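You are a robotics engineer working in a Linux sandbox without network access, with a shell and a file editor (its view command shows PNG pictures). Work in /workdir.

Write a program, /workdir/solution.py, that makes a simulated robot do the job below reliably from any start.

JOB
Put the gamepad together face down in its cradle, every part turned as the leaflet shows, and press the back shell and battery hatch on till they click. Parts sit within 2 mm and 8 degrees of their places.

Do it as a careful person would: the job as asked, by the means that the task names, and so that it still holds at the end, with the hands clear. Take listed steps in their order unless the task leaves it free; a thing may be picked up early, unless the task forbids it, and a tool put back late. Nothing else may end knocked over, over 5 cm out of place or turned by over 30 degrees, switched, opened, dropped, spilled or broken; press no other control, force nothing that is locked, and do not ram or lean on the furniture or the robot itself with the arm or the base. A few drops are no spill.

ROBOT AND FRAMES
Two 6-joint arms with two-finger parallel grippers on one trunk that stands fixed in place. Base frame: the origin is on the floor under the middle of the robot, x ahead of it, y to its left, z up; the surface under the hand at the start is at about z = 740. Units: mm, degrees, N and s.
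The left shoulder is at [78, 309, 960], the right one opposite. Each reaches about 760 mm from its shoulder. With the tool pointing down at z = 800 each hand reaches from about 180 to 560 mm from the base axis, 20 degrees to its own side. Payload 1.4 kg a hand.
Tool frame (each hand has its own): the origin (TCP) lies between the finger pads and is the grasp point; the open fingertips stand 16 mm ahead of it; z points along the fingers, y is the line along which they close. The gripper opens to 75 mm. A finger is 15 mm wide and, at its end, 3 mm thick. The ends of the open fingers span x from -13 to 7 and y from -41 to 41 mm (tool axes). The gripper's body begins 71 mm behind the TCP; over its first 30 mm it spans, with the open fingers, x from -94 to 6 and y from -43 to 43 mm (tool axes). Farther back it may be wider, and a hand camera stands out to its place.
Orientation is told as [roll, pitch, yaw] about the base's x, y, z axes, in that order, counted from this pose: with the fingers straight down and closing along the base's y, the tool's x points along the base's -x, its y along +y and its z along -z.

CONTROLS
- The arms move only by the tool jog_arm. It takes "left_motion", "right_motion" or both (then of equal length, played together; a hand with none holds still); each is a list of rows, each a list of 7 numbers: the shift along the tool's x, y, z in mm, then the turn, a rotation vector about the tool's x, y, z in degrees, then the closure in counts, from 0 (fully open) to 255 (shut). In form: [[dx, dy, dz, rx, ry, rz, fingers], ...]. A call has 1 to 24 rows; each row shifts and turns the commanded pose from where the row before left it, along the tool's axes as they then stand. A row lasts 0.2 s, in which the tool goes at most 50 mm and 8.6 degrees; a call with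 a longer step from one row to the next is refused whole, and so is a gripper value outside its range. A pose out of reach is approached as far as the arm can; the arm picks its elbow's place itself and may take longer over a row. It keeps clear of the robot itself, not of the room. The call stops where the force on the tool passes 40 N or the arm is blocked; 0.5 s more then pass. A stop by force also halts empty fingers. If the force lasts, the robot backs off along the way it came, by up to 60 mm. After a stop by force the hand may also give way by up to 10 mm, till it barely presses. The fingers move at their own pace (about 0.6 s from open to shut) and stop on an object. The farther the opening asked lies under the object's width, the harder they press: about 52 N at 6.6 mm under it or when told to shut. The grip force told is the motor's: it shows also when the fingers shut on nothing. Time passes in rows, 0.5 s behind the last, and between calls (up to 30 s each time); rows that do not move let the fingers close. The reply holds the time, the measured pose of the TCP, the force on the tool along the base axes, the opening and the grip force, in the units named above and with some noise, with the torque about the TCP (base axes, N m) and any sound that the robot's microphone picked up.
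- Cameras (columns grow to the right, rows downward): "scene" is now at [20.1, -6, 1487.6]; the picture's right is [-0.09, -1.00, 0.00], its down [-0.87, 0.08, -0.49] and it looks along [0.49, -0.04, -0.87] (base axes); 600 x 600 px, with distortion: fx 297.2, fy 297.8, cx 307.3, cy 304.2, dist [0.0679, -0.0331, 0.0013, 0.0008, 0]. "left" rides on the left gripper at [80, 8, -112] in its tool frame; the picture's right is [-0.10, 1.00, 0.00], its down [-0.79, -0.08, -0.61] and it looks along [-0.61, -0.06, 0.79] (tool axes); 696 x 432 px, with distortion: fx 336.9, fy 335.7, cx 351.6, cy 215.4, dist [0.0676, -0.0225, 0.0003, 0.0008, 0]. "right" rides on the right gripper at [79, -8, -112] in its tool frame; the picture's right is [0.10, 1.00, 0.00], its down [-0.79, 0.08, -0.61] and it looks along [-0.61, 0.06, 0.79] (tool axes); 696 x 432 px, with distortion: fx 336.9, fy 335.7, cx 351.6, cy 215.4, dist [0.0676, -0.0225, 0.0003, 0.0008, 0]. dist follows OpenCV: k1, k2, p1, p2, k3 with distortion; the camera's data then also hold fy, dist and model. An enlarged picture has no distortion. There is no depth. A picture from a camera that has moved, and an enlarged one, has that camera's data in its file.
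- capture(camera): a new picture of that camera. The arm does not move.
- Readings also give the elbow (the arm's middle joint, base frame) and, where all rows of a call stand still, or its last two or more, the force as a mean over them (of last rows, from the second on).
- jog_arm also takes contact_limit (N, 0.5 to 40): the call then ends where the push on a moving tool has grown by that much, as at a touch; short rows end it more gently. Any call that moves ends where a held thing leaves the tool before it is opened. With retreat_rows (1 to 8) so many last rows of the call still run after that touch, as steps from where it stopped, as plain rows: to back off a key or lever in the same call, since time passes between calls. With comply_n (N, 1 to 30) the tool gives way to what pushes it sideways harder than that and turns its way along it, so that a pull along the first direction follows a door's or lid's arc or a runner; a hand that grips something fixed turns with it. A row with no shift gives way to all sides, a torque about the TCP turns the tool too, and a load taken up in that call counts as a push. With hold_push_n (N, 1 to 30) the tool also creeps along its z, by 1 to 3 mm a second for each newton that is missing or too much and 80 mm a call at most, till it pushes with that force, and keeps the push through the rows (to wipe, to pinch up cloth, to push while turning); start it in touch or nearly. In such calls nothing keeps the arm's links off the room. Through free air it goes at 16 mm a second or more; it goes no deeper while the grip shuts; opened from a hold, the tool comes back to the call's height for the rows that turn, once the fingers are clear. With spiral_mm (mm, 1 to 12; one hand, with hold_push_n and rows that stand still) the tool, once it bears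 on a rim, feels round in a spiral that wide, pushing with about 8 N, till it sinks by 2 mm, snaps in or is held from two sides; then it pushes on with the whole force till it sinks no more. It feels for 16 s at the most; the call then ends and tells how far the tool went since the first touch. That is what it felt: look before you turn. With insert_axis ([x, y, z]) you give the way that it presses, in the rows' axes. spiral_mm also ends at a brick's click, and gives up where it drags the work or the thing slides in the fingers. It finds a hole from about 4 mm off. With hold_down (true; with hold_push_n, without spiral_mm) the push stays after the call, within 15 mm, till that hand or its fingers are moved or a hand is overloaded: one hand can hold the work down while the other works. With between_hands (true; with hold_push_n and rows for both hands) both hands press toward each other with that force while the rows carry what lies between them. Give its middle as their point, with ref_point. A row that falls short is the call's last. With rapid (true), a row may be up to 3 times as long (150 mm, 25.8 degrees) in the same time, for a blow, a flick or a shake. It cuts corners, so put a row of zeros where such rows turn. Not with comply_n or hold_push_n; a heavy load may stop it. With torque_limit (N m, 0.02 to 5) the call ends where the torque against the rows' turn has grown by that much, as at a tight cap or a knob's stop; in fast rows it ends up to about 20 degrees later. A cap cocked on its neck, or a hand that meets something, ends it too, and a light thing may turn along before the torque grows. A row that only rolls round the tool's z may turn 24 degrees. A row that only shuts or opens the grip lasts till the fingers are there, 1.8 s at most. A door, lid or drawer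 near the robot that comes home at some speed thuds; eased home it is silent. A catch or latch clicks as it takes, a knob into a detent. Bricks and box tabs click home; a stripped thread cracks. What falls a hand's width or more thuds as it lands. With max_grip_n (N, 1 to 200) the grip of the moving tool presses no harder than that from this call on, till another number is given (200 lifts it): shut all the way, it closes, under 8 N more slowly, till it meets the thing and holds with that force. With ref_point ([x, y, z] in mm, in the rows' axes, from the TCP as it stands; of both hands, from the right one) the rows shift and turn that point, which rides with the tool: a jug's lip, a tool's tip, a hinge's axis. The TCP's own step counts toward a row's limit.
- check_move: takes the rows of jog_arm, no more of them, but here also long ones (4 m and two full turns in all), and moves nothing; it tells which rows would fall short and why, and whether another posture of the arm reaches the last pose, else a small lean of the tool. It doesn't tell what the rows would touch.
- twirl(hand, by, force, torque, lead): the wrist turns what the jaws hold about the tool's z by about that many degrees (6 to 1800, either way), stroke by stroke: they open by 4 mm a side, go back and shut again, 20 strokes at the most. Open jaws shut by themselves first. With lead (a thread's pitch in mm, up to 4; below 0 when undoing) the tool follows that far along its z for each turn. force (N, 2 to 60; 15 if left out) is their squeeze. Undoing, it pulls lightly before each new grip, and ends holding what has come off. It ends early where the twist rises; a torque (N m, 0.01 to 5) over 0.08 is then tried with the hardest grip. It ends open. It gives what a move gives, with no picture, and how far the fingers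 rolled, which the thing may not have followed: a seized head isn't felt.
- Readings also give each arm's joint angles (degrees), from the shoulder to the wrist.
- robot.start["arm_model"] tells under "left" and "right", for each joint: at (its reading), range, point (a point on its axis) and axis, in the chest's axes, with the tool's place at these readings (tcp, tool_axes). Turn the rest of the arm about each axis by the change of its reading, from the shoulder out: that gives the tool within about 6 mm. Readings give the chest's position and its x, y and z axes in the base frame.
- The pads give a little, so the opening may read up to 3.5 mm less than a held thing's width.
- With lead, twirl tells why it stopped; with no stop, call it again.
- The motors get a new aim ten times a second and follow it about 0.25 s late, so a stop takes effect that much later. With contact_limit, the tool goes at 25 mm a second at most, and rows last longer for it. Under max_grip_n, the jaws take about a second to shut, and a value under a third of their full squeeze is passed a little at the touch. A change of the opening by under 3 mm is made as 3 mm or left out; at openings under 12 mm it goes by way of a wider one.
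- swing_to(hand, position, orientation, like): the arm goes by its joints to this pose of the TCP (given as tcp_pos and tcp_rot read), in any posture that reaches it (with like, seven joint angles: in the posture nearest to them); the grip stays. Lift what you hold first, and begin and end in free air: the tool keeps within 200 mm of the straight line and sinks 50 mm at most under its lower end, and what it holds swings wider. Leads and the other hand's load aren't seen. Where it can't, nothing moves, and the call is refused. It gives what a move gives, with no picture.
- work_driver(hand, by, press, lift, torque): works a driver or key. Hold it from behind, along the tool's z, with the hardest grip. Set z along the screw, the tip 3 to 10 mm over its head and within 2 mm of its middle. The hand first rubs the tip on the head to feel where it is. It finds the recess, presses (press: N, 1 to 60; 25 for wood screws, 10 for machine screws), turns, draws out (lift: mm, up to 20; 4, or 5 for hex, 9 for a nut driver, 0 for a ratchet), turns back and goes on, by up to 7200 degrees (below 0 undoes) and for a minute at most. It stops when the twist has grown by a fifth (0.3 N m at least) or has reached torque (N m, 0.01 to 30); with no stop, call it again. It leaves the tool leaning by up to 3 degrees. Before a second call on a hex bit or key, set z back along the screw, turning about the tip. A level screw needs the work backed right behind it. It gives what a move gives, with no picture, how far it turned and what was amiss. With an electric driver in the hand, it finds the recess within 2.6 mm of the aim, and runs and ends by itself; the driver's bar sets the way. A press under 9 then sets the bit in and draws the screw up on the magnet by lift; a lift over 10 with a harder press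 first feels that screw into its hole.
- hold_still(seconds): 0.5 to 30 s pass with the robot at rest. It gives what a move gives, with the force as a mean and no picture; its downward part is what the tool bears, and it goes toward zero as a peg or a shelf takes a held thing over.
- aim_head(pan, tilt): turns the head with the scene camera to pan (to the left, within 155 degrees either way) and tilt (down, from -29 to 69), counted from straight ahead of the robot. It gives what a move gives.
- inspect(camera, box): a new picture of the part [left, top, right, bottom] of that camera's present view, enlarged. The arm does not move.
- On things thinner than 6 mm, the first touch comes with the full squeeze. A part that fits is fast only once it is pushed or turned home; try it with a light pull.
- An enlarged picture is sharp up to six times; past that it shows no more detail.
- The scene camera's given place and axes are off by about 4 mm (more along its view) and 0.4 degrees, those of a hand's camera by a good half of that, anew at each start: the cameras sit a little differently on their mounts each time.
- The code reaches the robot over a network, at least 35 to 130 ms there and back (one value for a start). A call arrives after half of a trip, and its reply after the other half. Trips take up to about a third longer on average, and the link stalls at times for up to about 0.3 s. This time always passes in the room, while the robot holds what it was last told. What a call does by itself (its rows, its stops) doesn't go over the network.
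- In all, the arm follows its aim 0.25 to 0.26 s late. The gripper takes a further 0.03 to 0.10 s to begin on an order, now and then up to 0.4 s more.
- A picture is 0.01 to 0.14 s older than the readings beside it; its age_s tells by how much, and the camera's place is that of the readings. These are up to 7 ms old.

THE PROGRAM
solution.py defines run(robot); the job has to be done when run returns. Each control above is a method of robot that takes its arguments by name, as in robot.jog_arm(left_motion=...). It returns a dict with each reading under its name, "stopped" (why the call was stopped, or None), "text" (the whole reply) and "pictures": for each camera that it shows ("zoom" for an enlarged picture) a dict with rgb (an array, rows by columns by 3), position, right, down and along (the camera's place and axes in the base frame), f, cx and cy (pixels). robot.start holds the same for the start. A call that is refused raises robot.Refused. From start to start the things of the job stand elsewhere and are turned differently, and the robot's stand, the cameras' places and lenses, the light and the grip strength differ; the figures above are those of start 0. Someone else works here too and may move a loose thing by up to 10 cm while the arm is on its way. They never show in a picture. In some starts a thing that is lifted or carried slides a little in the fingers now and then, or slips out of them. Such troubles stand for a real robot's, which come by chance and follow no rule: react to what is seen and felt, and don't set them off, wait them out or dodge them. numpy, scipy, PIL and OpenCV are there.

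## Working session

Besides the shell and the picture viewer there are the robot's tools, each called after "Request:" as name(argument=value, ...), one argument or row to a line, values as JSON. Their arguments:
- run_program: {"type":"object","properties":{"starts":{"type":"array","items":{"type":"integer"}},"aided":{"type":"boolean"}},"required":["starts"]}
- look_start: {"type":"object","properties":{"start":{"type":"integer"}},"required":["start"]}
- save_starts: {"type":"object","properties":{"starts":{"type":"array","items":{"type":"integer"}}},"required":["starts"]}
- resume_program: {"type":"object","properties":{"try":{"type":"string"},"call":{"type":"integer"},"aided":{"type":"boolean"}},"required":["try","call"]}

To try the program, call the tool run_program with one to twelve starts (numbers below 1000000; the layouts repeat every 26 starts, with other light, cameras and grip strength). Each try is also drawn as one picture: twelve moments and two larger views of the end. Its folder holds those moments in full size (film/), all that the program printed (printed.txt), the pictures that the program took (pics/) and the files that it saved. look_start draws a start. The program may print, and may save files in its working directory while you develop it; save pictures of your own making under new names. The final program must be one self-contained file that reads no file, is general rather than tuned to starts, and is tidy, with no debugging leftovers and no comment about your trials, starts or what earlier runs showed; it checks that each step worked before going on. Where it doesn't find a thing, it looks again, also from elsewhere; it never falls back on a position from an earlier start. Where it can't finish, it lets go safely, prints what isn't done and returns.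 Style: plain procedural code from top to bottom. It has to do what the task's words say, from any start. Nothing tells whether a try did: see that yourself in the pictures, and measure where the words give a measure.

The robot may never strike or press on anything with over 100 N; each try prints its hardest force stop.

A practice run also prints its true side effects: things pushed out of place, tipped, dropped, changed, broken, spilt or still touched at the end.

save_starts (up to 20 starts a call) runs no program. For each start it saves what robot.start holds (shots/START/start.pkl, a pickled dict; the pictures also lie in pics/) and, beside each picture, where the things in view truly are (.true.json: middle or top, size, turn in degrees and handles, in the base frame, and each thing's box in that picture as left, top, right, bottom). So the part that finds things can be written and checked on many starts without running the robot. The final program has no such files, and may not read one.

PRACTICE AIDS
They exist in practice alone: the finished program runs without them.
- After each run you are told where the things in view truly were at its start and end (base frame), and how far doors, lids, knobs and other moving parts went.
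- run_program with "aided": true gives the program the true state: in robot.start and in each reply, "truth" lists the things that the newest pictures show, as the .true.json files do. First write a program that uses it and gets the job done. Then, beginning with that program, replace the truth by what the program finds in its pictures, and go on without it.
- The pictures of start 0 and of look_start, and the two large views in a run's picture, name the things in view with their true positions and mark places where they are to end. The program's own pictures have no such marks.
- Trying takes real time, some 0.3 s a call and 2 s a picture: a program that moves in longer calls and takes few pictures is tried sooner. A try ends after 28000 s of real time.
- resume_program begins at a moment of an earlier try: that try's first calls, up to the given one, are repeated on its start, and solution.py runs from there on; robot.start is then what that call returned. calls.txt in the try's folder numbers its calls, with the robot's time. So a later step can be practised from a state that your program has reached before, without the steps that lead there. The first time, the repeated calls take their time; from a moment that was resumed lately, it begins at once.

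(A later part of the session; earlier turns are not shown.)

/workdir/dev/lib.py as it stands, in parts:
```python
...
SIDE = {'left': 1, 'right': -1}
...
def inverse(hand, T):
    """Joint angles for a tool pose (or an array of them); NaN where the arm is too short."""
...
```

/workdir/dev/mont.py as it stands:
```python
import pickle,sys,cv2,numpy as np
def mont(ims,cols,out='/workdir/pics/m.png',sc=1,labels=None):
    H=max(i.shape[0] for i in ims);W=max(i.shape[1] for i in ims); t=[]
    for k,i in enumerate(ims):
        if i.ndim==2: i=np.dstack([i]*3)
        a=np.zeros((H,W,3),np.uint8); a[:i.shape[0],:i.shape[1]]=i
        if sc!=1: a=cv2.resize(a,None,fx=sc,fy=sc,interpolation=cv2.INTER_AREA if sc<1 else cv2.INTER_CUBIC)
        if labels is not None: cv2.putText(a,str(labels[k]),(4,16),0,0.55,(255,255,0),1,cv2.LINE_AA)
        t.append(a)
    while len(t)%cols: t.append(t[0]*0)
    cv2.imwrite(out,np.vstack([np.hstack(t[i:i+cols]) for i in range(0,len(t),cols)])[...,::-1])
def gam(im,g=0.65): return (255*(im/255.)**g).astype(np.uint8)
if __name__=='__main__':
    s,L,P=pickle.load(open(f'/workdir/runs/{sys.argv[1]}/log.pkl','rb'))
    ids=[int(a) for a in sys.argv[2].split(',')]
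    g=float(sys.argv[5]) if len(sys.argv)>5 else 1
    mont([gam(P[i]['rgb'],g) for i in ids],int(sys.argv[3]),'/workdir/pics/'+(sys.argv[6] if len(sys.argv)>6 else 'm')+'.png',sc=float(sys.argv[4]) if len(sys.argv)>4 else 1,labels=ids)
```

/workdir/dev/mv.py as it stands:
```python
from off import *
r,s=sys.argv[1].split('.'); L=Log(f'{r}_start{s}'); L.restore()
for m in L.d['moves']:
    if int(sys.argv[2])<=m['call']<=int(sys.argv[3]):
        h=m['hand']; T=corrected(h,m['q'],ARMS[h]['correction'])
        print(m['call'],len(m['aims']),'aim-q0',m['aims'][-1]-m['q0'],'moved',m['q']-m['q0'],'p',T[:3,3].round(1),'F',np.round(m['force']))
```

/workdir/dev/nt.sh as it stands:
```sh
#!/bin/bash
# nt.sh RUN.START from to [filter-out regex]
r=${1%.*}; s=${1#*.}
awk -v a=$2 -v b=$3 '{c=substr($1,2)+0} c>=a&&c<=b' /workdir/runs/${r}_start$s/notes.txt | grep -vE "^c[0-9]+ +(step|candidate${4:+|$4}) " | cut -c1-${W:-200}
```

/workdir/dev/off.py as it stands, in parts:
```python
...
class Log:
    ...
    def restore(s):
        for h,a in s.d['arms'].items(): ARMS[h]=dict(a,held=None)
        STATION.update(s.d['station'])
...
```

```bash
cd /workdir/dev; python3 bl.py 032 3 2>&1 | cut -c1-230 | head -150
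```

```text
start11 c309 menu button cost=1.61 lift=0.15 J3=67.24 slant=52.05
   pre 2.4 -1.9 11.4 dip -0.7 -0.1 4.2 end -0.1 -0.6 5.0 -0.2 -0.6 0.4 #104 0.34
   pre 1.2 -1.0 8.4 dip 0.3 -0.3 7.3 end 0.3 -1.1 5.6 -0.4 0.6 -0.2 #107 0.28
   pre 2.8 -1.6 8.9 dip 0.8 0.1 5.7 end 2.3 -0.8 6.5 0.2 -1.3 0.3 #110 0.29
   pre 0.1 -1.2 8.3 dip -1.4 0.3 5.7 end -0.9 0.1 0.6 -0.1 0.6 0.3 #113 0.19
start11 c382 menu button cost=3.34 lift=3.94 J3=65.32 slant=57.66
   pre 3.8 -2.3 13.6 dip 0.8 -0.9 6.4 end 2.1 -2.2 6.9 -0.1 0.1 0.6 #122 0.45
   pre 2.1 -1.6 9.2 dip -0.1 0.1 5.7 end 1.3 -1.0 7.3 -1.4 -0.1 -0.2 #125 0.45
   pre 3.1 -4.0 11.7 dip 0.3 -1.5 6.0 end 1.5 -2.3 7.7 -0.7 0.1 0.5 #128 0.43
   pre 1.4 -0.0 6.2 dip -0.8 1.7 4.4 end 0.8 0.5 5.5 2.4 -0.3 -0.5 #131 0.54
   pre 2.8 -1.1 7.6 dip 1.6 -0.2 6.3 end 3.1 -1.5 7.1 -0.9 -0.4 -0.2 #134 0.42
   pre 1.7 -2.1 9.3 dip -0.4 -0.5 5.5 end 0.9 -1.5 7.5 -0.9 -0.2 -0.3 #137 0.47
start11 c1218 hatch cost=1.44 lift=0.00 J3=61.84 slant=45.71
   pre 2.3 1.9 13.7 dip 0.4 0.2 7.0 end 1.6 0.9 6.7 -0.6 0.3 0.4 #316 0.44
   pre 3.1 1.6 15.4 dip 1.2 0.3 6.6 end 1.6 0.6 6.7 0.0 0.4 -0.1 #319 0.48
   pre 2.9 1.1 11.7 dip 1.8 0.2 6.2 end 1.8 0.5 6.8 -0.2 0.4 0.1 #322 0.47
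   pre 0.0 0.9 10.3 dip -0.7 0.4 9.4 end 0.3 0.2 1.0 0.2 -0.6 0.2 #325 0.44
start2 c110 green button cost=1.77 lift=2.18 J3=82.65 slant=17.89
   pre 1.5 -0.8 9.4 dip 0.2 -0.1 7.0 end -0.5 0.1 4.1 0.1 -0.6 1.1 #48 0.44
   pre 1.5 -0.9 9.4 dip 0.7 -0.5 7.2 end 0.5 -0.6 5.1 -0.1 0.2 -0.2 #51 0.57
   pre 3.4 -1.7 10.8 dip 0.8 -0.4 6.2 end 0.3 -0.1 4.7 0.3 0.3 0.5 #54 0.56
   pre -0.7 -0.1 8.4 dip -0.8 -0.0 7.3 end -0.5 -0.2 4.2 -0.5 -0.5 -0.8 #57 0.49
   pre 3.1 -0.6 10.2 dip 1.6 0.2 7.6 end 0.4 0.6 3.2 0.2 -1.3 1.9 #60 0.45
start3 c260 menu button cost=3.77 lift=3.76 J3=75.88 slant=64.37
   pre 3.8 -3.5 18.9 dip 3.5 -1.9 16.8 end 6.9 -9.7 18.3 -21.1 -2.9 1.1 #88 0.39
   pre 0.2 -2.2 17.1 dip 0.9 -2.1 10.6 end 1.0 -2.6 12.1 1.3 -0.7 0.5 #91 0.28
   pre 1.4 -2.7 12.1 dip 1.0 -2.6 10.1 end 1.5 -2.4 12.4 -2.2 -0.8 -0.9 #94 0.36
   pre 1.6 -2.4 12.1 dip 1.6 -1.9 10.3 end 1.5 -3.1 12.1 0.8 -0.9 -0.4 #97 0.32
   pre 1.6 -2.2 12.2 dip 2.2 -2.1 10.7 end 1.6 -2.5 12.2 -0.9 -0.4 -0.3 #100 0.32
   pre 1.0 -2.1 12.2 dip 0.9 -1.9 10.5 end 1.5 -2.9 12.0 0.3 -0.4 0.7 #103 0.32
start3 c610 large pad cost=2.09 lift=0.00 J3=66.12 slant=47.56
   pre 2.2 -1.6 7.6 dip 0.1 0.3 3.8 end 1.5 -0.8 4.0 -0.1 -0.5 -0.1 #167 0.49
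   pre 0.7 -0.4 5.4 dip -0.2 0.2 4.5 end 0.7 0.1 3.1 -0.1 -0.4 0.2 #170 0.48
   pre 2.0 -1.2 8.2 dip 1.1 0.2 3.2 end 1.1 -0.3 3.6 0.3 -0.2 0.0 #173 0.49
   pre -1.4 0.1 4.4 dip -1.0 -0.2 3.4 end 0.3 -0.9 3.2 -0.3 -0.5 0.4 #176 0.49
   pre 0.7 0.0 7.9 dip 0.2 0.8 5.8 end 0.4 0.6 3.5 0.3 -0.3 -0.2 #179 0.49
   pre 2.5 -3.0 10.6 dip 0.4 -1.3 4.3 end 0.9 -1.0 3.5 0.1 0.1 -0.3 #182 0.49
start3 c781 large pad cost=6.29 lift=0.00 J3=62.57 slant=52.32
   pre 1.7 1.1 9.5 dip 0.7 0.3 5.1 end 0.7 0.6 3.7 -0.1 -0.4 0.0 #204 0.39
   pre 1.9 1.2 11.6 dip -0.0 -0.4 3.8 end 0.5 0.3 3.4 0.0 0.0 -0.5 #207 0.39
   pre 2.7 0.8 9.5 dip 1.1 -0.4 4.0 end 0.7 0.0 3.6 0.2 -0.2 -0.4 #210 0.39
   pre 0.1 0.9 9.6 dip -0.9 -0.0 6.1 end -0.2 0.5 3.1 -0.1 -0.2 0.2 #213 0.40
   pre 0.7 1.7 7.8 dip -0.0 1.1 6.4 end 0.3 0.7 3.4 0.3 -1.4 0.3 #216 0.41
   pre 0.0 -1.1 5.4 dip -0.2 -1.3 3.3 end 0.3 -0.7 3.1 0.4 -0.2 -0.4 #219 0.41
start3 c869 large pad cost=10.88 lift=0.00 J3=50.36 slant=47.23
   pre 2.5 1.9 12.5 dip -0.3 -0.5 4.0 end 0.4 -0.1 3.4 0.3 0.4 -0.0 #228 0.44
   pre 1.2 1.2 9.4 dip -0.0 -0.1 5.5 end 0.4 0.3 3.3 0.1 -0.0 -0.1 #231 0.42
   pre 1.9 0.2 8.3 dip 0.6 -0.6 5.0 end 0.3 -0.6 3.4 0.1 0.3 -0.3 #234 0.42
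   pre -0.4 0.4 7.1 dip -1.4 -0.4 3.8 end 0.0 0.6 3.1 0.2 -0.4 -0.0 #237 0.44
   pre 2.6 3.1 19.0 dip -0.4 0.8 3.9 end 0.6 1.0 3.7 -0.1 0.0 0.1 #240 0.43
   pre 0.2 -1.0 5.5 dip -0.1 -1.2 3.4 end 0.1 -0.5 3.5 0.6 -0.7 0.7 #243 0.44
start3 c1015 large pad cost=9.53 lift=0.00 J3=57.76 slant=41.83
   pre 1.5 -1.1 8.6 dip 0.2 0.0 4.1 end 0.5 -0.3 3.4 -0.1 -0.1 -0.5 #262 0.57
   pre 4.0 -2.6 12.0 dip 0.2 -0.0 3.8 end 0.6 -0.5 3.4 0.1 0.2 -0.3 #265 0.56
   pre 2.5 -0.2 6.9 dip 1.5 0.1 4.3 end 1.8 -0.5 4.7 0.0 0.2 0.2 #268 0.56
   pre -0.1 -0.9 7.9 dip -1.1 -0.3 4.1 end -0.1 -0.5 3.3 0.0 0.2 -0.1 #271 0.57
   pre 2.2 -0.4 9.8 dip -0.0 1.2 3.1 end 0.5 0.7 3.2 0.1 0.1 -0.2 #274 0.57
   pre 1.8 -2.7 9.3 dip -1.3 -0.7 2.8 end -0.5 -1.0 3.6 0.2 0.2 0.3 #277 0.56
start3 c1163 large pad cost=14.03 lift=0.00 J3=67.21 slant=47.66
   pre 1.3 -0.7 8.0 dip 0.3 0.1 3.1 end 0.6 -0.6 3.3 0.5 -0.1 0.1 #303 0.45
   pre 0.9 -0.5 5.7 dip -1.7 1.4 3.5 end -0.9 0.5 3.2 0.0 0.2 0.2 #306 0.46
   pre 2.3 -1.2 9.3 dip 0.4 0.3 2.9 end 0.8 -0.3 3.4 0.1 0.2 0.1 #309 0.46
   pre -1.0 -0.4 3.8 dip -2.1 0.5 4.0 end -0.4 -0.8 3.3 0.3 -0.0 -0.1 #312 0.45
   pre 0.2 0.8 3.5 dip -0.3 1.2 4.1 end 0.4 0.6 3.1 0.0 0.1 -0.1 #315 0.46
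   pre 0.5 -1.3 5.5 dip -0.2 -0.8 4.5 end 1.2 -1.4 4.0 -0.1 -0.5 0.1 #318 0.46
start3 c1270 large pad cost=17.40 lift=0.00 J3=59.54 slant=42.60
   pre 2.8 -1.4 10.5 dip -1.1 0.5 3.6 end 0.2 0.1 3.0 -0.2 0.0 -0.4 #327 0.55
   pre 2.2 -1.7 11.4 dip -0.8 0.8 3.9 end 0.2 -0.1 3.1 0.4 0.1 -0.5 #330 0.56
   pre 1.2 -0.0 5.4 dip 0.7 0.4 4.7 end 0.5 0.3 3.1 -0.2 -0.3 0.3 #333 0.53
   pre -1.4 -0.4 11.0 dip -0.8 -0.4 5.8 end 0.5 -1.0 3.6 -0.3 -0.4 -0.0 #336 0.54
   pre -0.3 0.9 4.0 dip -0.3 1.2 4.2 end 0.6 0.6 3.2 -0.0 -0.5 -0.4 #339 0.54
   pre 0.5 -1.6 5.4 dip -0.0 -1.2 4.4 end 0.7 -0.9 3.5 0.0 -0.5 -0.5 #342 0.57
start3 c1436 large pad cost=15.74 lift=0.00 J3=46.39 slant=46.29
   pre 4.2 2.5 21.5 dip 0.2 -0.3 4.3 end 0.5 -0.1 4.1 -1.7 2.0 0.5 #364 0.50
   pre 10.4 7.0 31.3 dip 0.3 -0.1 6.0 end 0.3 -0.1 3.9 -1.2 1.5 0.1 #367 0.53
   pre 9.8 6.5 40.4 dip -0.3 -1.4 3.1 end 5.9 4.1 5.7 0.3 -3.0 0.2 #370 0.51
start3 c1521 large pad cost=19.38 lift=0.00 J3=47.96 slant=47.13
   pre 2.5 2.2 15.5 dip 0.9 0.3 4.7 end 0.4 0.5 3.9 -1.1 1.4 -0.1 #379 0.46
   pre 2.3 1.6 12.4 dip 2.9 2.0 7.8 end 1.4 1.1 4.5 -0.5 0.3 0.6 #382 0.43
   pre 5.9 3.1 22.1 dip 2.0 -0.1 5.8 end 4.1 1.2 6.0 -1.4 2.0 -0.1 #385 0.49
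   pre 0.2 1.0 9.7 dip -1.3 -0.2 4.5 end 0.4 0.4 3.2 0.6 -2.1 -0.6 #388 0.44
start5 c692 circuit board cost=3.90 lift=4.31 J3=107.63 slant=46.11
   pre 1.4 -0.9 10.8 dip -0.0 0.2 6.5 end -0.2 0.2 6.1 -0.1 0.3 0.1 #255 0.57
   pre 1.6 -1.2 9.4 dip -0.4 0.4 6.2 end -0.3 0.2 6.1 -0.1 -0.1 0.1 #258 0.57
   pre 1.3 -2.9 10.3 dip -0.2 -1.1 6.2 end 0.0 -0.9 6.4 0.1 -0.2 0.1 #261 0.57
   pre 2.0 -0.4 11.8 dip 0.8 0.6 7.3 end 1.0 0.5 6.4 -0.7 -0.3 0.2 #264 0.56
   pre 2.1 -1.4 10.2 dip 1.2 -0.4 6.4 end 1.2 -0.1 6.5 0.4 -0.5 0.3 #267 0.57
   pre -0.1 -0.4 9.0 dip -0.3 -0.2 7.9 end -0.5 0.0 6.3 -0.1 -0.4 0.1 #270 0.56
start6 c487 small pad cost=1.29 lift=1.84 J3=80.72 slant=37.64
   pre 1.5 -1.6 10.2 dip 0.9 -1.1 7.1 end 1.1 -0.8 3.5 0.2 -0.6 -0.2 #153 0.67
   pre 1.0 -0.8 8.9 dip 0.4 -0.2 5.2 end 0.9 -0.7 3.5 -0.2 -0.1 -0.4 #156 0.67
   pre 1.5 -2.6 9.2 dip 1.4 -2.5 6.2 end 1.2 -1.3 4.0 -0.1 -0.5 0.8 #159 0.67
   pre 1.1 0.2 9.6 dip 1.2 0.1 8.2 end 0.6 0.4 1.8 0.1 -0.7 -0.1 #162 0.71
start7 c277 menu button cost=1.78 lift=0.00 J3=59.08 slant=48.65
   pre 1.0 -0.9 10.6 dip -0.1 0.1 5.5 end 0.4 -0.8 5.1 -0.4 -0.2 -0.8 #91 0.31
   pre 2.0 -1.0 10.7 dip 0.2 -0.1 5.8 end 0.5 -1.0 5.3 -0.4 0.2 0.1 #94 0.31
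   pre 2.5 -1.4 10.7 dip 1.1 -0.1 6.1 end 3.5 -1.3 6.1 -0.3 -1.9 -1.0 #97 0.29
   pre 0.6 -1.0 8.4 dip 0.1 -0.8 7.0 end 0.5 -0.7 4.9 -0.3 0.6 -0.7 #100 0.29
   pre 0.2 0.7 6.8 dip -0.3 1.2 5.4 end 1.0 0.3 3.4 -0.1 -3.0 -1.4 #103 0.28
   pre 2.0 -2.2 12.1 dip 0.8 -1.2 8.2 end 0.7 -0.9 5.2 -0.5 3.5 -0.3 #106 0.29
start7 c937 cell cost=1.95 lift=2.14 J3=75.85 slant=47.20
   pre 1.1 1.6 10.9 dip 0.2 0.2 7.7 end -2.8 -0.9 5.6 -0.9 -0.5 0.6 #258 0.52
   pre 1.0 0.7 11.6 dip 1.5 1.0 9.8 end -0.1 1.3 7.0 0.8 0.1 -0.6 #261 0.33
   pre 2.8 1.2 12.3 dip 1.1 -0.0 6.5 end 0.5 0.2 4.7 -0.9 0.2 -0.5 #264 0.45
   pre -1.7 -0.7 4.2 dip -1.6 -0.3 5.5 end -1.7 -0.4 3.6 0.0 0.0 -0.1 #267 0.51
start8 c804 back shell cost=2.77 lift=0.00 J3=52.25 slant=49.79
   pre 4.4 0.5 21.9 dip 8.8 3.1 9.8 end 7.5 1.0 6.4 2.7 3.6 -1.3 #246 0.46
   pre 4.2 -0.3 17.1 dip 5.8 -2.0 6.2 end 4.4 -3.9 6.0 -0.3 2.9 -0.7 #249 0.45
   pre 6.2 3.3 15.4 dip 7.4 1.6 8.9 end 7.0 -0.9 7.9 1.6 2.6 -0.9 #252 0.46
   pre 6.6 3.9 20.5 dip 9.0 5.6 21.8 end 8.9 1.4 8.7 0.7 1.6 -0.5 #255 0.48
   pre 2.8 0.4 16.2 dip 7.0 6.9 19.8 end 5.0 1.2 7.3 0.5 1.7 -0.5 #258 0.47
   pre 6.5 2.4 19.2 dip 6.9 4.9 8.5 end 5.0 3.8 7.5 0.2 1.2 -0.0 #261 0.49
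```

```bash
cd /workdir/dev; W=200 ./nt.sh 032.8 780 830 | head -70; python3 mv.py 032.8 800 830 | cut -c1-220 | head -60
```

```text
c783   flat scores=[0.54] free=0.55 tilt=[-1.29 0.95 0] dz=[-1.01] chosen=750.09
c783 examine back shell #239 score=0.55 off=[-0.46 -1.35 0.06 0.46 0.12 0.83] T=[479.87 -194.7 750.09 0.42 -0.09 -145.3] up=[-0 0 1]
c783 plan back shell right True cost=9.07 pick=6.42 lift=1.00 width=37.30 q=[15.55 47.56 85 45.11 108.92 72.41] lean=[-20.16 0.28]
c786   flat scores=[0.45] free=0.45 tilt=[-0.54 0.82 0] dz=[-1.18] chosen=750.01
c786 examine back shell #240 score=0.45 off=[-0.88 0.55 -0.07 -0.32 0.11 -2.61] T=[478.98 -194.15 750.01 0.16 -0.47 -147.91] up=[-0 0.01 1]
c786 plan back shell right True cost=8.43 pick=5.78 lift=1.00 width=37.30 q=[15.8 48.04 84.1 46.7 109.52 75.37] lean=[-20.37 0.02]
c801 before closing #241 off=[8.52 -0.88 1.12 0.37 3.24 -0.82] gap=51.10
c802 closed 36.60 37.30 force=26.60
c804 held #242 score=0.52 off=[0.28 0.59 -0.68 -3.15 -0.28 -0.9] free=0.51 slid=[-0.68 0.68 -0.28 -3.56 -0 -0.97]
c804 insert back shell cost=2.77 lift=0.00 q=[52.46 62.23 52.25 54.06 81.53 -32.45] slant=49.79
c807 base #243 support=0.64 off=[-0.42 -1.08 -0.68 -0.05 -0.07 0.05] total=[-0.89 -0.54 -0.68 -0.05 -0.07 0.19]
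c807 held #243 score=0.48 off=[0.57 0.5 -1.57 -2.51 -0.37 -0.86] free=0.48 slid=[0.71 0.6 -1.77 -2.86 -0.29 -0.86]
c807 observed [6.33 -4.95 13.69 -0.28 -0.94 -0.36]
c809 base #244 support=0.51 off=[-0.11 0.21 0.24 0.03 0.05 0.01] total=[-1 -0.33 0.24 0.03 0.05 0.2]
c809 held #244 score=0.48 off=[0.59 0.49 -1.61 -2.4 -0.38 -0.78] free=0.49 slid=[0.73 0.59 -1.8 -2.97 -0.27 -0.74]
c809 observed [2.26 0.46 9.81 0.26 -0.74 0.01]
c815 base #245 support=0.58 off=[0.76 0.15 -0.15 -0.06 -0.03 -0.02] total=[-0.24 -0.17 -0.15 -0.06 -0.03 0.18]
c815 held #245 score=0.47 off=[0.71 0.55 -1.8 -2.32 -0.32 -0.56] free=0.48 slid=[0.78 0.66 -1.88 -3.05 -0.24 -0.63]
c815 observed [4.41 0.53 21.88 1.1 0.81 -0.61]
c821 dipped [8.83 3.07 9.77 0.43 1.22 -0.56]
c821   sink 9.77
c822   sink 8.93
c823   sink 7.80
c825 base #246 support=0.47 off=[0.83 -0.36 -0.81 -0.2 -0.17 -0.04] total=[0.59 -0.54 -0.81 -0.2 -0.17 0.13]
c825 held #246 score=0.46 off=[0.11 0.71 -1.27 -2.48 -1.01 -0.05] free=0.36 slid=[0.69 1.96 -2.41 -4.66 -0.73 -0.18]
c825 observed [7.48 1 6.43 2.71 3.57 -1.33]
c825 BLOCKED
c828 base #247 support=0.71 off=[-0.3 0.09 0.11 0.01 0.02 0] total=[0.29 -0.45 0.11 0.01 0.02 0.13]
c828 held #247 score=0.49 off=[0.4 0.71 -1.61 -2.72 -0.79 0.04] free=0.50 slid=[0.43 0.83 -1.72 -3.37 -0.7 0.1]
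c828 observed [3.05 -4.47 7.57 -0.55 0.15 -0.04]
800 8 aim-q0 [-0.05  1.91  0.17 -0.19 -0.23  0.17] moved [-0.14  1.32 -0.91  0.25  0.    0.  ] p [ 486.1 -191.9  782.4] F [-7. -1.  2.]
802 1 aim-q0 [ 0.14  0.09  1.79 -0.67 -0.24  0.16] moved [ 0.   -0.25  0.27  0.14  0.    0.  ] p [ 486.4 -192.2  782.4] F [-3. -0.  2.]
803 7 aim-q0 [-0.01 -4.17 -3.19  5.55 -0.1   0.09] moved [-0.07 -0.95 -4.47  5.86  0.    0.  ] p [ 489.9 -191.7  808.2] F [ 1.  2. -5.]
806 36 aim-q0 [  38.41    4.88    1.95   -4.66  -27.73 -108.48] moved [  36.98    4.64    0.02   -3.45  -26.53 -108.56] p [374.2 123.2 812. ] F [ 1. -0.  2.]
808 7 aim-q0 [ 1.81 -1.81  2.09 -2.42 -1.79  1.31] moved [ 0.47  0.34 -0.58 -0.38 -0.68  0.18] p [370.1 128.4 808.8] F [ 4.  5. -1.]
810 4 aim-q0 [ 0.35 -0.42  0.17 -1.51 -1.41  0.26] moved [ 0.    0.89 -1.54  0.34 -0.18  0.  ] p [370.6 129.9 807.8] F [-3. -2.  0.]
811 4 aim-q0 [ 0.09 -0.42  0.17  1.25 -1.39  0.21] moved [-0.17  0.14 -0.33  1.15 -0.18  0.  ] p [369.3 126.4 807.5] F [-7. -8. -1.]
812 4 aim-q0 [-0.01 -0.42  0.17 -1.14 -1.58  0.19] moved [-0.21  0.05 -1.16  0.19 -0.26  0.  ] p [372.9 129.2 812.7] F [-1.  1.  1.]
813 4 aim-q0 [-0.01 -0.42  0.17  1.07 -1.87  0.22] moved [-0.19  0.28 -1.73  1.75 -0.64  0.  ] p [372.8 129.2 817.8] F [-6. -7. -1.]
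814 4 aim-q0 [-0.01 -0.42  0.17  0.66 -1.69  0.17] moved [-0.25  0.28 -1.16  1.06 -0.46  0.  ] p [373.7 128.7 820.4] F [-9. -8. -1.]
816 4 aim-q0 [-0.01 -0.42  0.17 -1.62 -1.89 -0.91] moved [-0.17  0.79 -2.61  0.67 -0.65 -0.93] p [377.4 132.4 825.7] F [-6. -5.  0.]
817 4 aim-q0 [-0.01 -0.42  0.17  1.2  -1.74  1.39] moved [-0.2   0.33 -1.04  1.5  -0.46  0.  ] p [376.3 130.1 827. ] F [-7. -9. -2.]
818 4 aim-q0 [ 2.01 -0.42  0.17 -0.21  2.73  1.79] moved [ 0.68  0.03 -1.27  0.35  2.58  0.72] p [378.9 132.5 832.6] F [ -8. -11.  -1.]
819 4 aim-q0 [ 0.39 -0.42  6.09 -4.02 -2.34  0.27] moved [ 0.   -0.24  3.64 -2.3  -1.14  0.  ] p [372.9 130.  818. ] F [1. 2. 1.]
820 4 aim-q0 [ 0.07 -0.42  0.17 -0.21 -1.5   0.16] moved [-0.14  0.39 -1.81  0.65 -0.3   0.  ] p [376.  133.1 823.1] F [-4. -4. -0.]
821 14 aim-q0 [-0.01  3.46  0.17 -0.21 -0.28  0.16] moved [-0.31  2.81 -2.27  1.2   0.   -0.04] p [377.3 129.7 808. ] F [ -9. -10.   3.]
822 7 aim-q0 [-0.01  1.25  3.49 -2.87 -0.17  0.11] moved [-0.2   0.1   0.   -0.05 -0.33 -0.02] p [378.  129.  807.2] F [-7. -8.  5.]
823 7 aim-q0 [-0.01  1.36  4.49 -4.05 -0.28  0.11] moved [-0.41 -0.44  1.15 -0.77 -1.   -0.03] p [378.3 127.8 806.1] F [2. 3. 9.]
824 7 aim-q0 [-0.01  2.    4.21 -4.34 -0.28  0.11] moved [-0.39  0.13  0.12 -0.22 -1.14  0.  ] p [378.7 127.6 804.7] F [ 1.  1. 10.]
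826 6 aim-q0 [-0.01 -2.07 -2.39  2.52 -0.28  0.14] moved [-0.26  1.48 -4.96  3.76 -0.12 -0.03] p [381.1 126.4 813.4] F [-3. -3. -3.]
827 8 aim-q0 [ 3.38 -6.51 11.16 -7.68  5.18 -0.75] moved [ 2.   -3.55  8.46 -5.09  4.49 -0.72] p [372.3 124.  806.3] F [8. 9. 1.]
829 4 aim-q0 [ 0.36 -0.46  0.2  -2.41 -2.23  1.21] moved [ 0.    0.89 -1.67 -0.55 -0.93  0.  ] p [374.  130.  806.4] F [2. 4. 0.]
830 4 aim-q0 [ 0.11 -0.46  0.2   1.59 -1.62  1.46] moved [-0.18  0.23 -0.46  0.93 -0.51  0.22] p [372.5 128.  806.1] F [-3. -3. -0.]
```

```bash
cd /workdir/dev; cat mv.py; cat > resid.py <<'EOF'
from off import *
run=sys.argv[1]
for st in sys.argv[2].split(','):
    L=Log(f'{run}_start{st}') if False else Log(glob.glob(f'/workdir/runs/{run}_start{st}')[0])
    for hand in SIDE:
        M=[m for m in L.d['moves'] if m['hand']==hand]
        R=np.array([inverse(hand,m['aim'])-m['motors'] for m in M]); C=np.array([m['call'] for m in M])
        print(st,hand)
        for a in range(0,len(M),40):
            r=R[a:a+40]; print('  c',C[a],'mid',(np.nanpercentile(r,90,axis=0)+np.nanpercentile(r,10,axis=0))/2,'half',(np.nanpercentile(r,90,axis=0)-np.nanpercentile(r,10,axis=0))/2)
EOF
python3 resid.py 032 8
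```

```text
from off import *
r,s=sys.argv[1].split('.'); L=Log(f'{r}_start{s}'); L.restore()
for m in L.d['moves']:
    if int(sys.argv[2])<=m['call']<=int(sys.argv[3]):
        h=m['hand']; T=corrected(h,m['q'],ARMS[h]['correction'])
        print(m['call'],len(m['aims']),'aim-q0',m['aims'][-1]-m['q0'],'moved',m['q']-m['q0'],'p',T[:3,3].round(1),'F',np.round(m['force']))
8 left
  c 1 mid [ 0.01 -0.18 -0.07 -0.05 -0.02  0.01] half [0.4  1.48 0.78 0.67 0.58 0.6 ]
  c 98 mid [ 0.17  0.15  0.09 -0.27  0.07 -0.02] half [0.22 1.43 0.67 0.75 0.7  0.54]
  c 181 mid [-0.05 -0.11 -0.01  0.01  0.04  0.1 ] half [0.26 1.43 0.68 0.66 0.63 0.5 ]
  c 238 mid [ 0.1  -0.17  0.05 -0.07 -0.02  0.  ] half [0.31 1.44 0.66 0.59 0.54 0.5 ]
  c 297 mid [ 0.05 -0.15  0.08 -0.21 -0.18  0.04] half [0.3  1.56 0.8  0.59 0.35 0.52]
  c 350 mid [-0.09 -0.07 -0.06 -0.01 -0.06  0.24] half [0.22 1.42 0.72 0.66 0.48 0.42]
  c 408 mid [ 0.14 -0.22  0.06 -0.19  0.24 -0.04] half [0.3  1.52 0.84 0.75 0.4  0.51]
  c 468 mid [-0.05 -0.21  0.12 -0.16  0.07  0.14] half [0.21 1.54 0.46 0.5  0.58 0.38]
  c 522 mid [-0.08 -0.05 -0.07 -0.1   0.09 -0.  ] half [0.31 1.4  0.69 0.66 0.53 0.55]
  c 667 mid [-0.01  0.05 -0.14  0.14 -0.1  -0.06] half [0.32 1.47 0.78 0.7  0.36 0.42]
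  c 744 mid [-0.05  0.12  0.03 -0.51 -0.2   0.19] half [0.22 1.61 0.77 0.94 0.76 0.3 ]
  c 973 mid [-0.06  0.12 -0.16 -0.28 -0.07  0.01] half [0.3  1.46 0.9  0.84 0.56 0.44]
  c 1024 mid [-0.17 -0.17 -0.01 -0.08 -0.03  0.11] half [0.23 1.54 0.7  0.7  0.54 0.55]
  c 1085 mid [ 0.15  0.06 -0.02 -0.07  0.04  0.02] half [0.26 1.19 0.65 0.72 0.68 0.38]
8 right
  c 2 mid [-0.    0.12 -0.17 -0.23 -0.12  0.05] half [0.37 1.52 0.87 0.89 0.74 0.64]
  c 559 mid [ 0.04  0.   -0.11 -0.06 -0.02  0.1 ] half [0.36 1.35 0.8  0.74 0.57 0.46]
  c 643 mid [ 0.42 -0.14  0.98 -0.17 -0.5   0.16] half [0.52 1.42 1.2  0.81 0.74 0.66]
  c 789 mid [ 0.6  -0.41  1.67 -1.   -0.5   0.59] half [0.4  1.02 1.02 1.34 0.73 0.47]
  c 838 mid [ 0.74 -0.54  2.17 -1.93 -0.55  0.61] half [0.41 1.96 1.44 1.74 0.73 0.43]
  c 886 mid [ 0.51 -0.63  1.9  -1.55 -0.55  0.63] half [0.13 1.55 1.41 1.72 0.69 0.47]
  c 1077 mid [ 0.21 -0.67  0.84  0.34 -0.52 -0.15] half [0.74 0.53 0.33 0.74 0.3  0.76]
```

```bash
cd /workdir/dev; cat > resid2.py <<'EOF'
from off import *
r,s=sys.argv[1].split('.'); L=Log(f'{r}_start{s}'); L.restore()
for m in L.d['moves']:
    if int(sys.argv[2])<=m['call']<=int(sys.argv[3]):
        h=m['hand']
        print(m['call'],h[0],len(m['aims']),'res',inverse(h,m['aim'])-m['motors'],'moved',(m['q']-m['q0']).round(1),'q',m['q'].round(),'F',np.round(m['force']))
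EOF
python3 resid2.py 032.8 640 800 | grep ' r ' | cut -c1-220; W=200 ./nt.sh 032.8 640 790 | grep -E 'TEXT|STOPPED|TROUBLE|STEP'
```

```text
640 r 1 res [ 0.08 -0.09 -0.17  0.18 -0.05  0.18] moved [ 0.  -0.4  0.6  0.2  0.  -0. ] q [ 19.  37. 106.  41.  95.  80.] F [0. 0. 0.]
641 r 7 res [ 0.12 -1.29 -0.84  0.51  0.06  0.07] moved [ 0.  -3.8 -1.8  5.6 -0.   0. ] q [ 19.  33. 104.  46.  95.  80.] F [-1.  0. -4.]
643 r 16 res [ 0.21  1.18  0.61 -0.81 -0.4  -0.62] moved [ 30.3  20.6   0.4  -0.8  -1.5 -28.8] q [49. 54. 68. 59. 93. 51.] F [-2. -2.  2.]
645 r 6 res [-0.23  1.28  0.54 -0.78  0.49 -0.28] moved [-0.5  0.3  1.  -2.   0.2 -0.6] q [48. 54. 68. 57. 94. 50.] F [-0. -1.  2.]
647 r 4 res [-0.08  0.01 -0.32  0.03 -0.76  0.14] moved [ 0.  -0.1  0.2 -0.1 -0.5 -0. ] q [48. 54. 68. 57. 93. 50.] F [ 0.  1. -0.]
648 r 4 res [ 0.05 -0.11 -0.18 -0.05 -0.08  0.71] moved [ 0.  -0.   0.  -0.   0.   0.5] q [48. 54. 68. 57. 93. 51.] F [ 3.  4. -0.]
650 r 4 res [ 0.07 -0.05 -0.22 -0.11 -0.47 -0.57] moved [ 0.  -0.1  0.1  0.  -0.4 -0.5] q [48. 54. 69. 57. 93. 50.] F [ 0.  1. -1.]
651 r 4 res [-0.01 -0.06 -0.26  0.02  0.51  0.79] moved [ 0.  -0.1  0.1 -0.1  0.4  0.3] q [48. 54. 69. 57. 93. 51.] F [ 1.  1. -0.]
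652 r 4 res [ 0.   -0.18 -0.07 -0.14 -0.74  0.17] moved [ 0.   0.  -0.1  0.1 -0.1  0. ] q [48. 54. 69. 57. 93. 51.] F [ 2.  2. -0.]
653 r 4 res [ 0.04 -0.18 -0.09 -0.12 -0.01  0.55] moved [ 0.   0.  -0.   0.   0.   0.4] q [48. 54. 69. 57. 93. 51.] F [ 3.  3. -1.]
654 r 7 res [ 0.03  1.11 -0.08 -0.15 -0.05  0.17] moved [ 0.   1.  -0.1  0.1  0.   0. ] q [48. 55. 69. 57. 93. 51.] F [-3. -4.  1.]
655 r 4 res [ 0.06  1.33  0.45 -0.58 -0.09  0.12] moved [ 0.   0.   0.1 -0.2  0.   0. ] q [48. 55. 69. 57. 93. 51.] F [1. 2. 4.]
657 r 2 res [ 0.1   1.3   0.39 -0.42 -0.03  0.16] moved [ 0.  -0.1  0.1 -0.1  0.   0. ] q [48. 55. 69. 57. 93. 51.] F [-0.  0.  2.]
658 r 7 res [ 0.02 -1.56 -1.24  0.66  0.02  0.08] moved [ 0.  -2.5 -2.1  4.8  0.   0. ] q [48. 53. 67. 62. 93. 51.] F [ 0.  0. -4.]
659 r 1 res [ 0.1  -1.59 -0.96  0.49  0.08  0.06] moved [-0.   0.  -0.3  0.2 -0.   0. ] q [48. 53. 66. 62. 93. 51.] F [-0. -1. -3.]
661 r 21 res [-0.42 -0.65  0.65  0.83 -0.46 -0.63] moved [-67.8 -67.8  45.6  10.7  -4.8 -60.3] q [-19. -15. 112.  73.  88.  -9.] F [ 5. -1.  2.]
680 r 1 res [-0.29 -0.59  0.49  0.63 -0.48 -0.5 ] moved [-0.1 -0.1  0.2  0.2  0.  -0.1] q [-20. -15. 112.  73.  88.  -9.] F [ 2. -0.  1.]
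701 r 1 res [-0.28 -0.57  0.46  0.65 -0.48 -0.49] moved [-0. -0.  0. -0.  0. -0.] q [-20. -15. 112.  73.  88.  -9.] F [-0. -0.  0.]
759 r 15 res [ 0.94  0.13  0.71 -0.86  0.15  0.78] moved [ 32.5  50.1 -41.4  -4.8   2.2  10.9] q [13. 35. 70. 68. 90.  2.] F [-5. -3. -0.]
761 r 19 res [ 0.88  0.25  2.38 -1.21  0.11  0.81] moved [  2.    9.8  10.1 -17.2  19.   70.5] q [ 15.  45.  80.  51. 110.  72.] F [ 0. -0.  3.]
762 r 1 res [ 0.88  0.24  2.38 -1.19  0.11  0.81] moved [ 0.  0.  0. -0.  0.  0.] q [ 15.  45.  80.  51. 110.  72.] F [-1. -0.  2.]
764 r 1 res [ 0.85  0.    2.13 -0.73  0.1   0.78] moved [ 0.  -0.2  0.8 -0.6  0.   0. ] q [ 15.  45.  81.  50. 110.  72.] F [-1. -1.  2.]
765 r 8 res [ 1.03  0.25  2.56 -1.21  0.32  0.95] moved [ 0.4  1.4  1.3 -1.8  0.3  1.1] q [ 15.  47.  82.  49. 110.  73.] F [ 1. -0.  2.]
766 r 4 res [ 0.35 -0.41  0.82  0.11 -1.23  0.05] moved [ 0.   0.2 -0.8  1.2 -0.6  0.1] q [ 15.  47.  81.  50. 109.  73.] F [-6. -3. -0.]
767 r 4 res [ 0.25 -0.2   0.76  0.24 -1.12  0.23] moved [-0.  -0.  -0.8  0.7 -0.5  0. ] q [ 15.  47.  80.  51. 109.  73.] F [-7. -2. -0.]
768 r 7 res [ 0.92  0.55  3.06 -2.36  0.06  0.66] moved [ 0.1  0.6  1.4 -3.2  1.4  0.3] q [ 16.  47.  82.  47. 110.  74.] F [2. 1. 6.]
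769 r 4 res [ 0.41 -0.45  0.53  0.86 -1.44  0.14] moved [ 0.   0.2 -0.5  0.7 -0.6  0. ] q [ 16.  48.  81.  48. 110.  74.] F [-6. -2. -0.]
770 r 4 res [ 0.11 -0.2   0.52  0.46 -1.21  0.14] moved [ 0.  -0.  -0.5  1.  -0.8  0. ] q [ 16.  48.  81.  49. 109.  74.] F [-6. -1.  0.]
771 r 9 res [ 0.18  1.33  1.45 -0.96 -0.23  0.15] moved [-0.   1.1 -1.4  0.8  0.   0. ] q [ 15.  49.  79.  50. 109.  74.] F [-9. -1.  5.]
772 r 4 res [ 0.31 -0.48  1.19 -0.13 -0.03  0.09] moved [-0.2  0.3 -1.2  1.7  0.   0. ] q [ 15.  49.  78.  52. 109.  74.] F [-6. -1.  0.]
773 r 4 res [ 0.13 -0.34  1.01 -0.01 -1.32  0.09] moved [-0.   0.1 -1.   1.1  0.   0. ] q [ 15.  49.  77.  53. 109.  74.] F [-7. -2. -0.]
774 r 11 res [ 0.3   1.37  1.24 -0.39 -0.14  0.18] moved [-0.2  1.5 -1.2  0.2  0.   0. ] q [ 15.  51.  76.  53. 109.  74.] F [-6. -1.  3.]
775 r 4 res [ 0.12 -0.42  1.19 -0.21 -1.36  0.04] moved [-0.   0.2 -1.2  2.2 -0.5  0. ] q [ 15.  51.  75.  55. 108.  74.] F [-7. -2.  0.]
776 r 4 res [ 0.18 -0.32  1.01 -0.01 -1.34  0.14] moved [-0.1  0.1 -1.   1.  -0.6  0. ] q [ 15.  51.  74.  56. 108.  74.] F [-8. -3. -0.]
777 r 11 res [ 0.23  1.11  1.56 -0.78 -0.26  0.11] moved [-0.1  1.8 -1.5  0.6  0.   0. ] q [ 15.  53.  72.  57. 108.  74.] F [-7. -2.  3.]
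780 r 7 res [ 0.38 -2.79  1.15 -0.14 -0.13  0.08] moved [-0.3 -1.1 -4.6  5.8  0.   0. ] q [ 14.  52.  67.  63. 108.  74.] F [-0. -0. -3.]
781 r 1 res [ 0.41 -2.88  1.69 -0.41 -0.07  0.07] moved [-0.   0.1 -0.5  0.3  0.   0. ] q [ 14.  52.  66.  63. 108.  74.] F [-1. -0. -3.]
782 r 19 res [ 0.07 -2.37  2.08  0.18 -1.17 -0.66] moved [ -1.6 -16.6   4.1   5.3 -17.2 -71.8] q [13. 36. 70. 68. 90.  2.] F [7. 3. 2.]
784 r 19 res [ 0.97  0.3   1.91 -0.69  0.23  1.2 ] moved [  2.2   9.2  11.1 -18.2  18.8  70. ] q [ 15.  45.  81.  50. 109.  72.] F [ 2. -1.  2.]
785 r 1 res [ 0.96  0.2   2.07 -0.85  0.2   1.15] moved [ 0.   0.1 -0.2  0.2  0.   0. ] q [ 15.  45.  81.  50. 109.  72.] F [ 0. -0.  2.]
787 r 1 res [ 0.92  0.03  2.13 -0.94 -0.05  0.66] moved [ 0.  -0.3  0.6 -0.1  0.2  0.5] q [ 15.  45.  81.  50. 110.  72.] F [-4. -2.  1.]
788 r 7 res [ 1.02  0.47  2.16 -0.87  0.37  0.94] moved [ 0.4  1.5  1.1 -1.2  0.2  2.8] q [ 15.  47.  82.  49. 110.  75.] F [ 2. -1.  3.]
789 r 4 res [ 0.46 -0.37  0.64  0.34 -1.05  0.21] moved [ 0.   0.  -0.5  0.7 -0.4  0. ] q [ 15.  47.  82.  50. 109.  75.] F [-6. -1.  0.]
790 r 4 res [ 0.15 -0.42  0.96  0.03 -1.33  0.12] moved [ 0.   0.1 -0.8  0.9  0.   0. ] q [ 15.  47.  81.  51. 109.  75.] F [-7. -2. -1.]
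791 r 7 res [ 0.86  0.15  2.11 -0.91  0.23  0.76] moved [ 0.   1.2  1.7 -3.9  0.5  0.2] q [ 16.  48.  83.  47. 110.  75.] F [ 1. -0.  3.]
792 r 4 res [ 0.48 -0.45  0.67  0.39 -1.07  0.23] moved [ 0.   0.1 -0.5  1.2 -0.5  0. ] q [ 16.  48.  82.  48. 109.  75.] F [-6. -2. -0.]
793 r 4 res [ 0.17 -0.39  0.62  0.38 -1.36  0.13] moved [ 0.   0.  -0.5  0.5  0.   0. ] q [ 16.  48.  82.  49. 109.  75.] F [-5. -1. -1.]
794 r 6 res [ 0.28  0.61  0.65 -0.35 -0.27  0.11] moved [-0.1  0.8 -0.5  0.2  0.   0. ] q [ 15.  49.  81.  49. 109.  75.] F [-8. -2.  2.]
795 r 4 res [ 0.21 -0.34  0.61  0.41 -1.26  0.21] moved [-0.1 -0.1 -0.4  0.8  0.   0. ] q [ 15.  49.  81.  50. 109.  75.] F [-6. -2. -0.]
796 r 4 res [ 0.21 -0.4   1.19 -0.19 -1.2   0.12] moved [-0.   0.  -1.   1.1 -0.5  0. ] q [ 15.  49.  80.  51. 109.  75.] F [-7. -1.  1.]
797 r 7 res [ 0.18  0.33  1.34 -0.69 -0.32  0.16] moved [-0.   1.3 -1.2  0.5  0.   0. ] q [ 15.  50.  79.  51. 109.  75.] F [-9. -2.  2.]
798 r 4 res [ 0.27 -0.38  1.07  0.05 -1.08  0.18] moved [-0.1  0.  -0.9  1.5  0.   0. ] q [ 15.  50.  78.  53. 109.  75.] F [-6.  0.  0.]
799 r 4 res [ 0.26 -0.45  1.2  -0.12 -1.02  0.16] moved [-0.1  0.1 -1.   1.1 -0.5  0. ] q [ 15.  50.  77.  54. 108.  75.] F [-6. -2.  0.]
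800 r 8 res [ 0.29  0.57  1.09 -0.45 -0.24  0.17] moved [-0.1  1.3 -0.9  0.3  0.   0. ] q [ 15.  51.  76.  54. 108.  75.] F [-7. -1.  2.]
c660 STEP circuit board
c675 STOPPED stopped in row 12 (left hand): the held thing left the tool; the commanded pose is now the measured one ['stopped in row 12 (left hand): the held thing left the tool; the commanded pose i
c675 TROUBLE the arm was stopped
c698 TROUBLE the fingers met something on their way to the circuit board
c757 STEP back shell
c778 TROUBLE the fingers met something on their way to the back shell
```

```bash
cd /workdir/dev; cat > resid3.py <<'EOF'
from off import *
run=sys.argv[1]
for d in sorted(glob.glob(f'/workdir/runs/{run}_start*')):
    L=Log(d)
    stops=[l.split()[0]+l.split('(')[1][0] if '(' in l else l.split()[0] for l in open(d+'/notes.txt') if 'STOPPED' in l]
    print(d[-8:],'stops',stops)
    for hand in SIDE:
        M=[m for m in L.d['moves'] if m['hand']==hand]
        R=np.array([inverse(hand,m['aim'])-m['motors'] for m in M]); C=np.array([m['call'] for m in M])
        for a in range(0,len(M),30):
            r=R[a:a+30]; mid=(np.nanpercentile(r,90,axis=0)+np.nanpercentile(r,10,axis=0))/2
            if len(r)>15 and abs(mid).max()>0.55: print('  ',hand,'c',C[a],'mid',mid)
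EOF
python3 resid3.py 032
```

```text
2_start1 stops []
   right c 972 mid [-0.03  0.59 -0.4  -0.17 -0.04 -0.  ]
   right c 1087 mid [-0.01  0.57 -0.29 -0.3  -0.01  0.06]
_start10 stops ['c903r']
_start11 stops []
   left c 332 mid [-0.01  0.1   0.3  -0.81 -0.03  0.08]
   left c 371 mid [-0.08  0.73 -0.34  0.05  0.01 -0.01]
   left c 412 mid [-0.02  0.68 -0.15 -0.11 -0.06 -0.03]
   right c 994 mid [-0.03  0.68  0.19 -0.55  0.48  0.1 ]
   right c 1243 mid [ 0.05  0.08  0.32 -0.56  0.03 -0.24]
_start12 stops []
   left c 183 mid [ 0.09  0.6   0.05 -0.13 -0.03  0.18]
2_start2 stops []
2_start3 stops ['c1127l', 'c1591r']
   left c 253 mid [-0.19  1.19  0.39  1.06 -1.01 -0.06]
   left c 291 mid [-0.09  1.39  0.52 -0.74 -0.7   0.21]
   left c 328 mid [-0.11  1.23  0.62 -0.88 -0.92  0.17]
   left c 366 mid [-0.11  0.22 -0.08 -0.64 -0.13 -0.  ]
   left c 596 mid [-0.03  0.56  0.38 -0.32 -0.06 -0.15]
   left c 632 mid [-0.02  0.68  0.29 -0.38  0.01  0.02]
   left c 669 mid [-0.04  0.63  0.33 -0.25 -0.03  0.18]
   left c 1191 mid [-0.04  0.57  0.17 -0.13 -0.06  0.09]
   right c 769 mid [-0.15  0.63  0.33 -0.63  0.08 -0.07]
   right c 892 mid [-0.04  0.15  0.41 -0.59  0.26 -0.28]
   right c 1398 mid [ 0.11 -0.44  0.82 -0.51 -0.14 -0.15]
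   right c 1434 mid [-0.02 -0.25  1.84 -1.04  0.36  0.1 ]
   right c 1472 mid [-0.16 -1.09  3.07 -1.9  -0.07 -0.37]
   right c 1511 mid [-0.05 -0.65  1.44 -1.3   0.11 -0.12]
   right c 1552 mid [-0.01 -0.05  2.35 -1.29  0.09 -0.05]
2_start4 stops []
   right c 639 mid [-0.03 -0.06  0.12  0.61 -0.21 -0.05]
2_start5 stops []
   left c 706 mid [-0.02  0.58  0.17 -0.33  0.21 -0.1 ]
2_start6 stops ['c649r']
   left c 462 mid [-0.08  0.55  0.22 -0.21  0.25  0.14]
2_start7 stops []
   left c 304 mid [ 0.03  0.67  0.38 -0.51  0.03  0.27]
   right c 944 mid [-0.05  0.65  0.25 -0.36 -0.09  0.06]
2_start8 stops ['c675l']
   left c 946 mid [ 0.03  0.89  0.35 -0.59 -0.35 -0.16]
   right c 657 mid [ 0.48 -0.27  1.41 -0.27 -0.56  0.23]
   right c 789 mid [ 0.55 -0.25  1.75 -1.01 -0.5   0.45]
   right c 826 mid [ 0.68 -0.68  1.76 -1.45 -0.52  0.66]
   right c 861 mid [ 0.75 -0.74  2.37 -1.94 -0.55  0.68]
   right c 897 mid [ 0.48 -0.67  1.97 -1.89 -0.5   0.38]
2_start9 stops []
```

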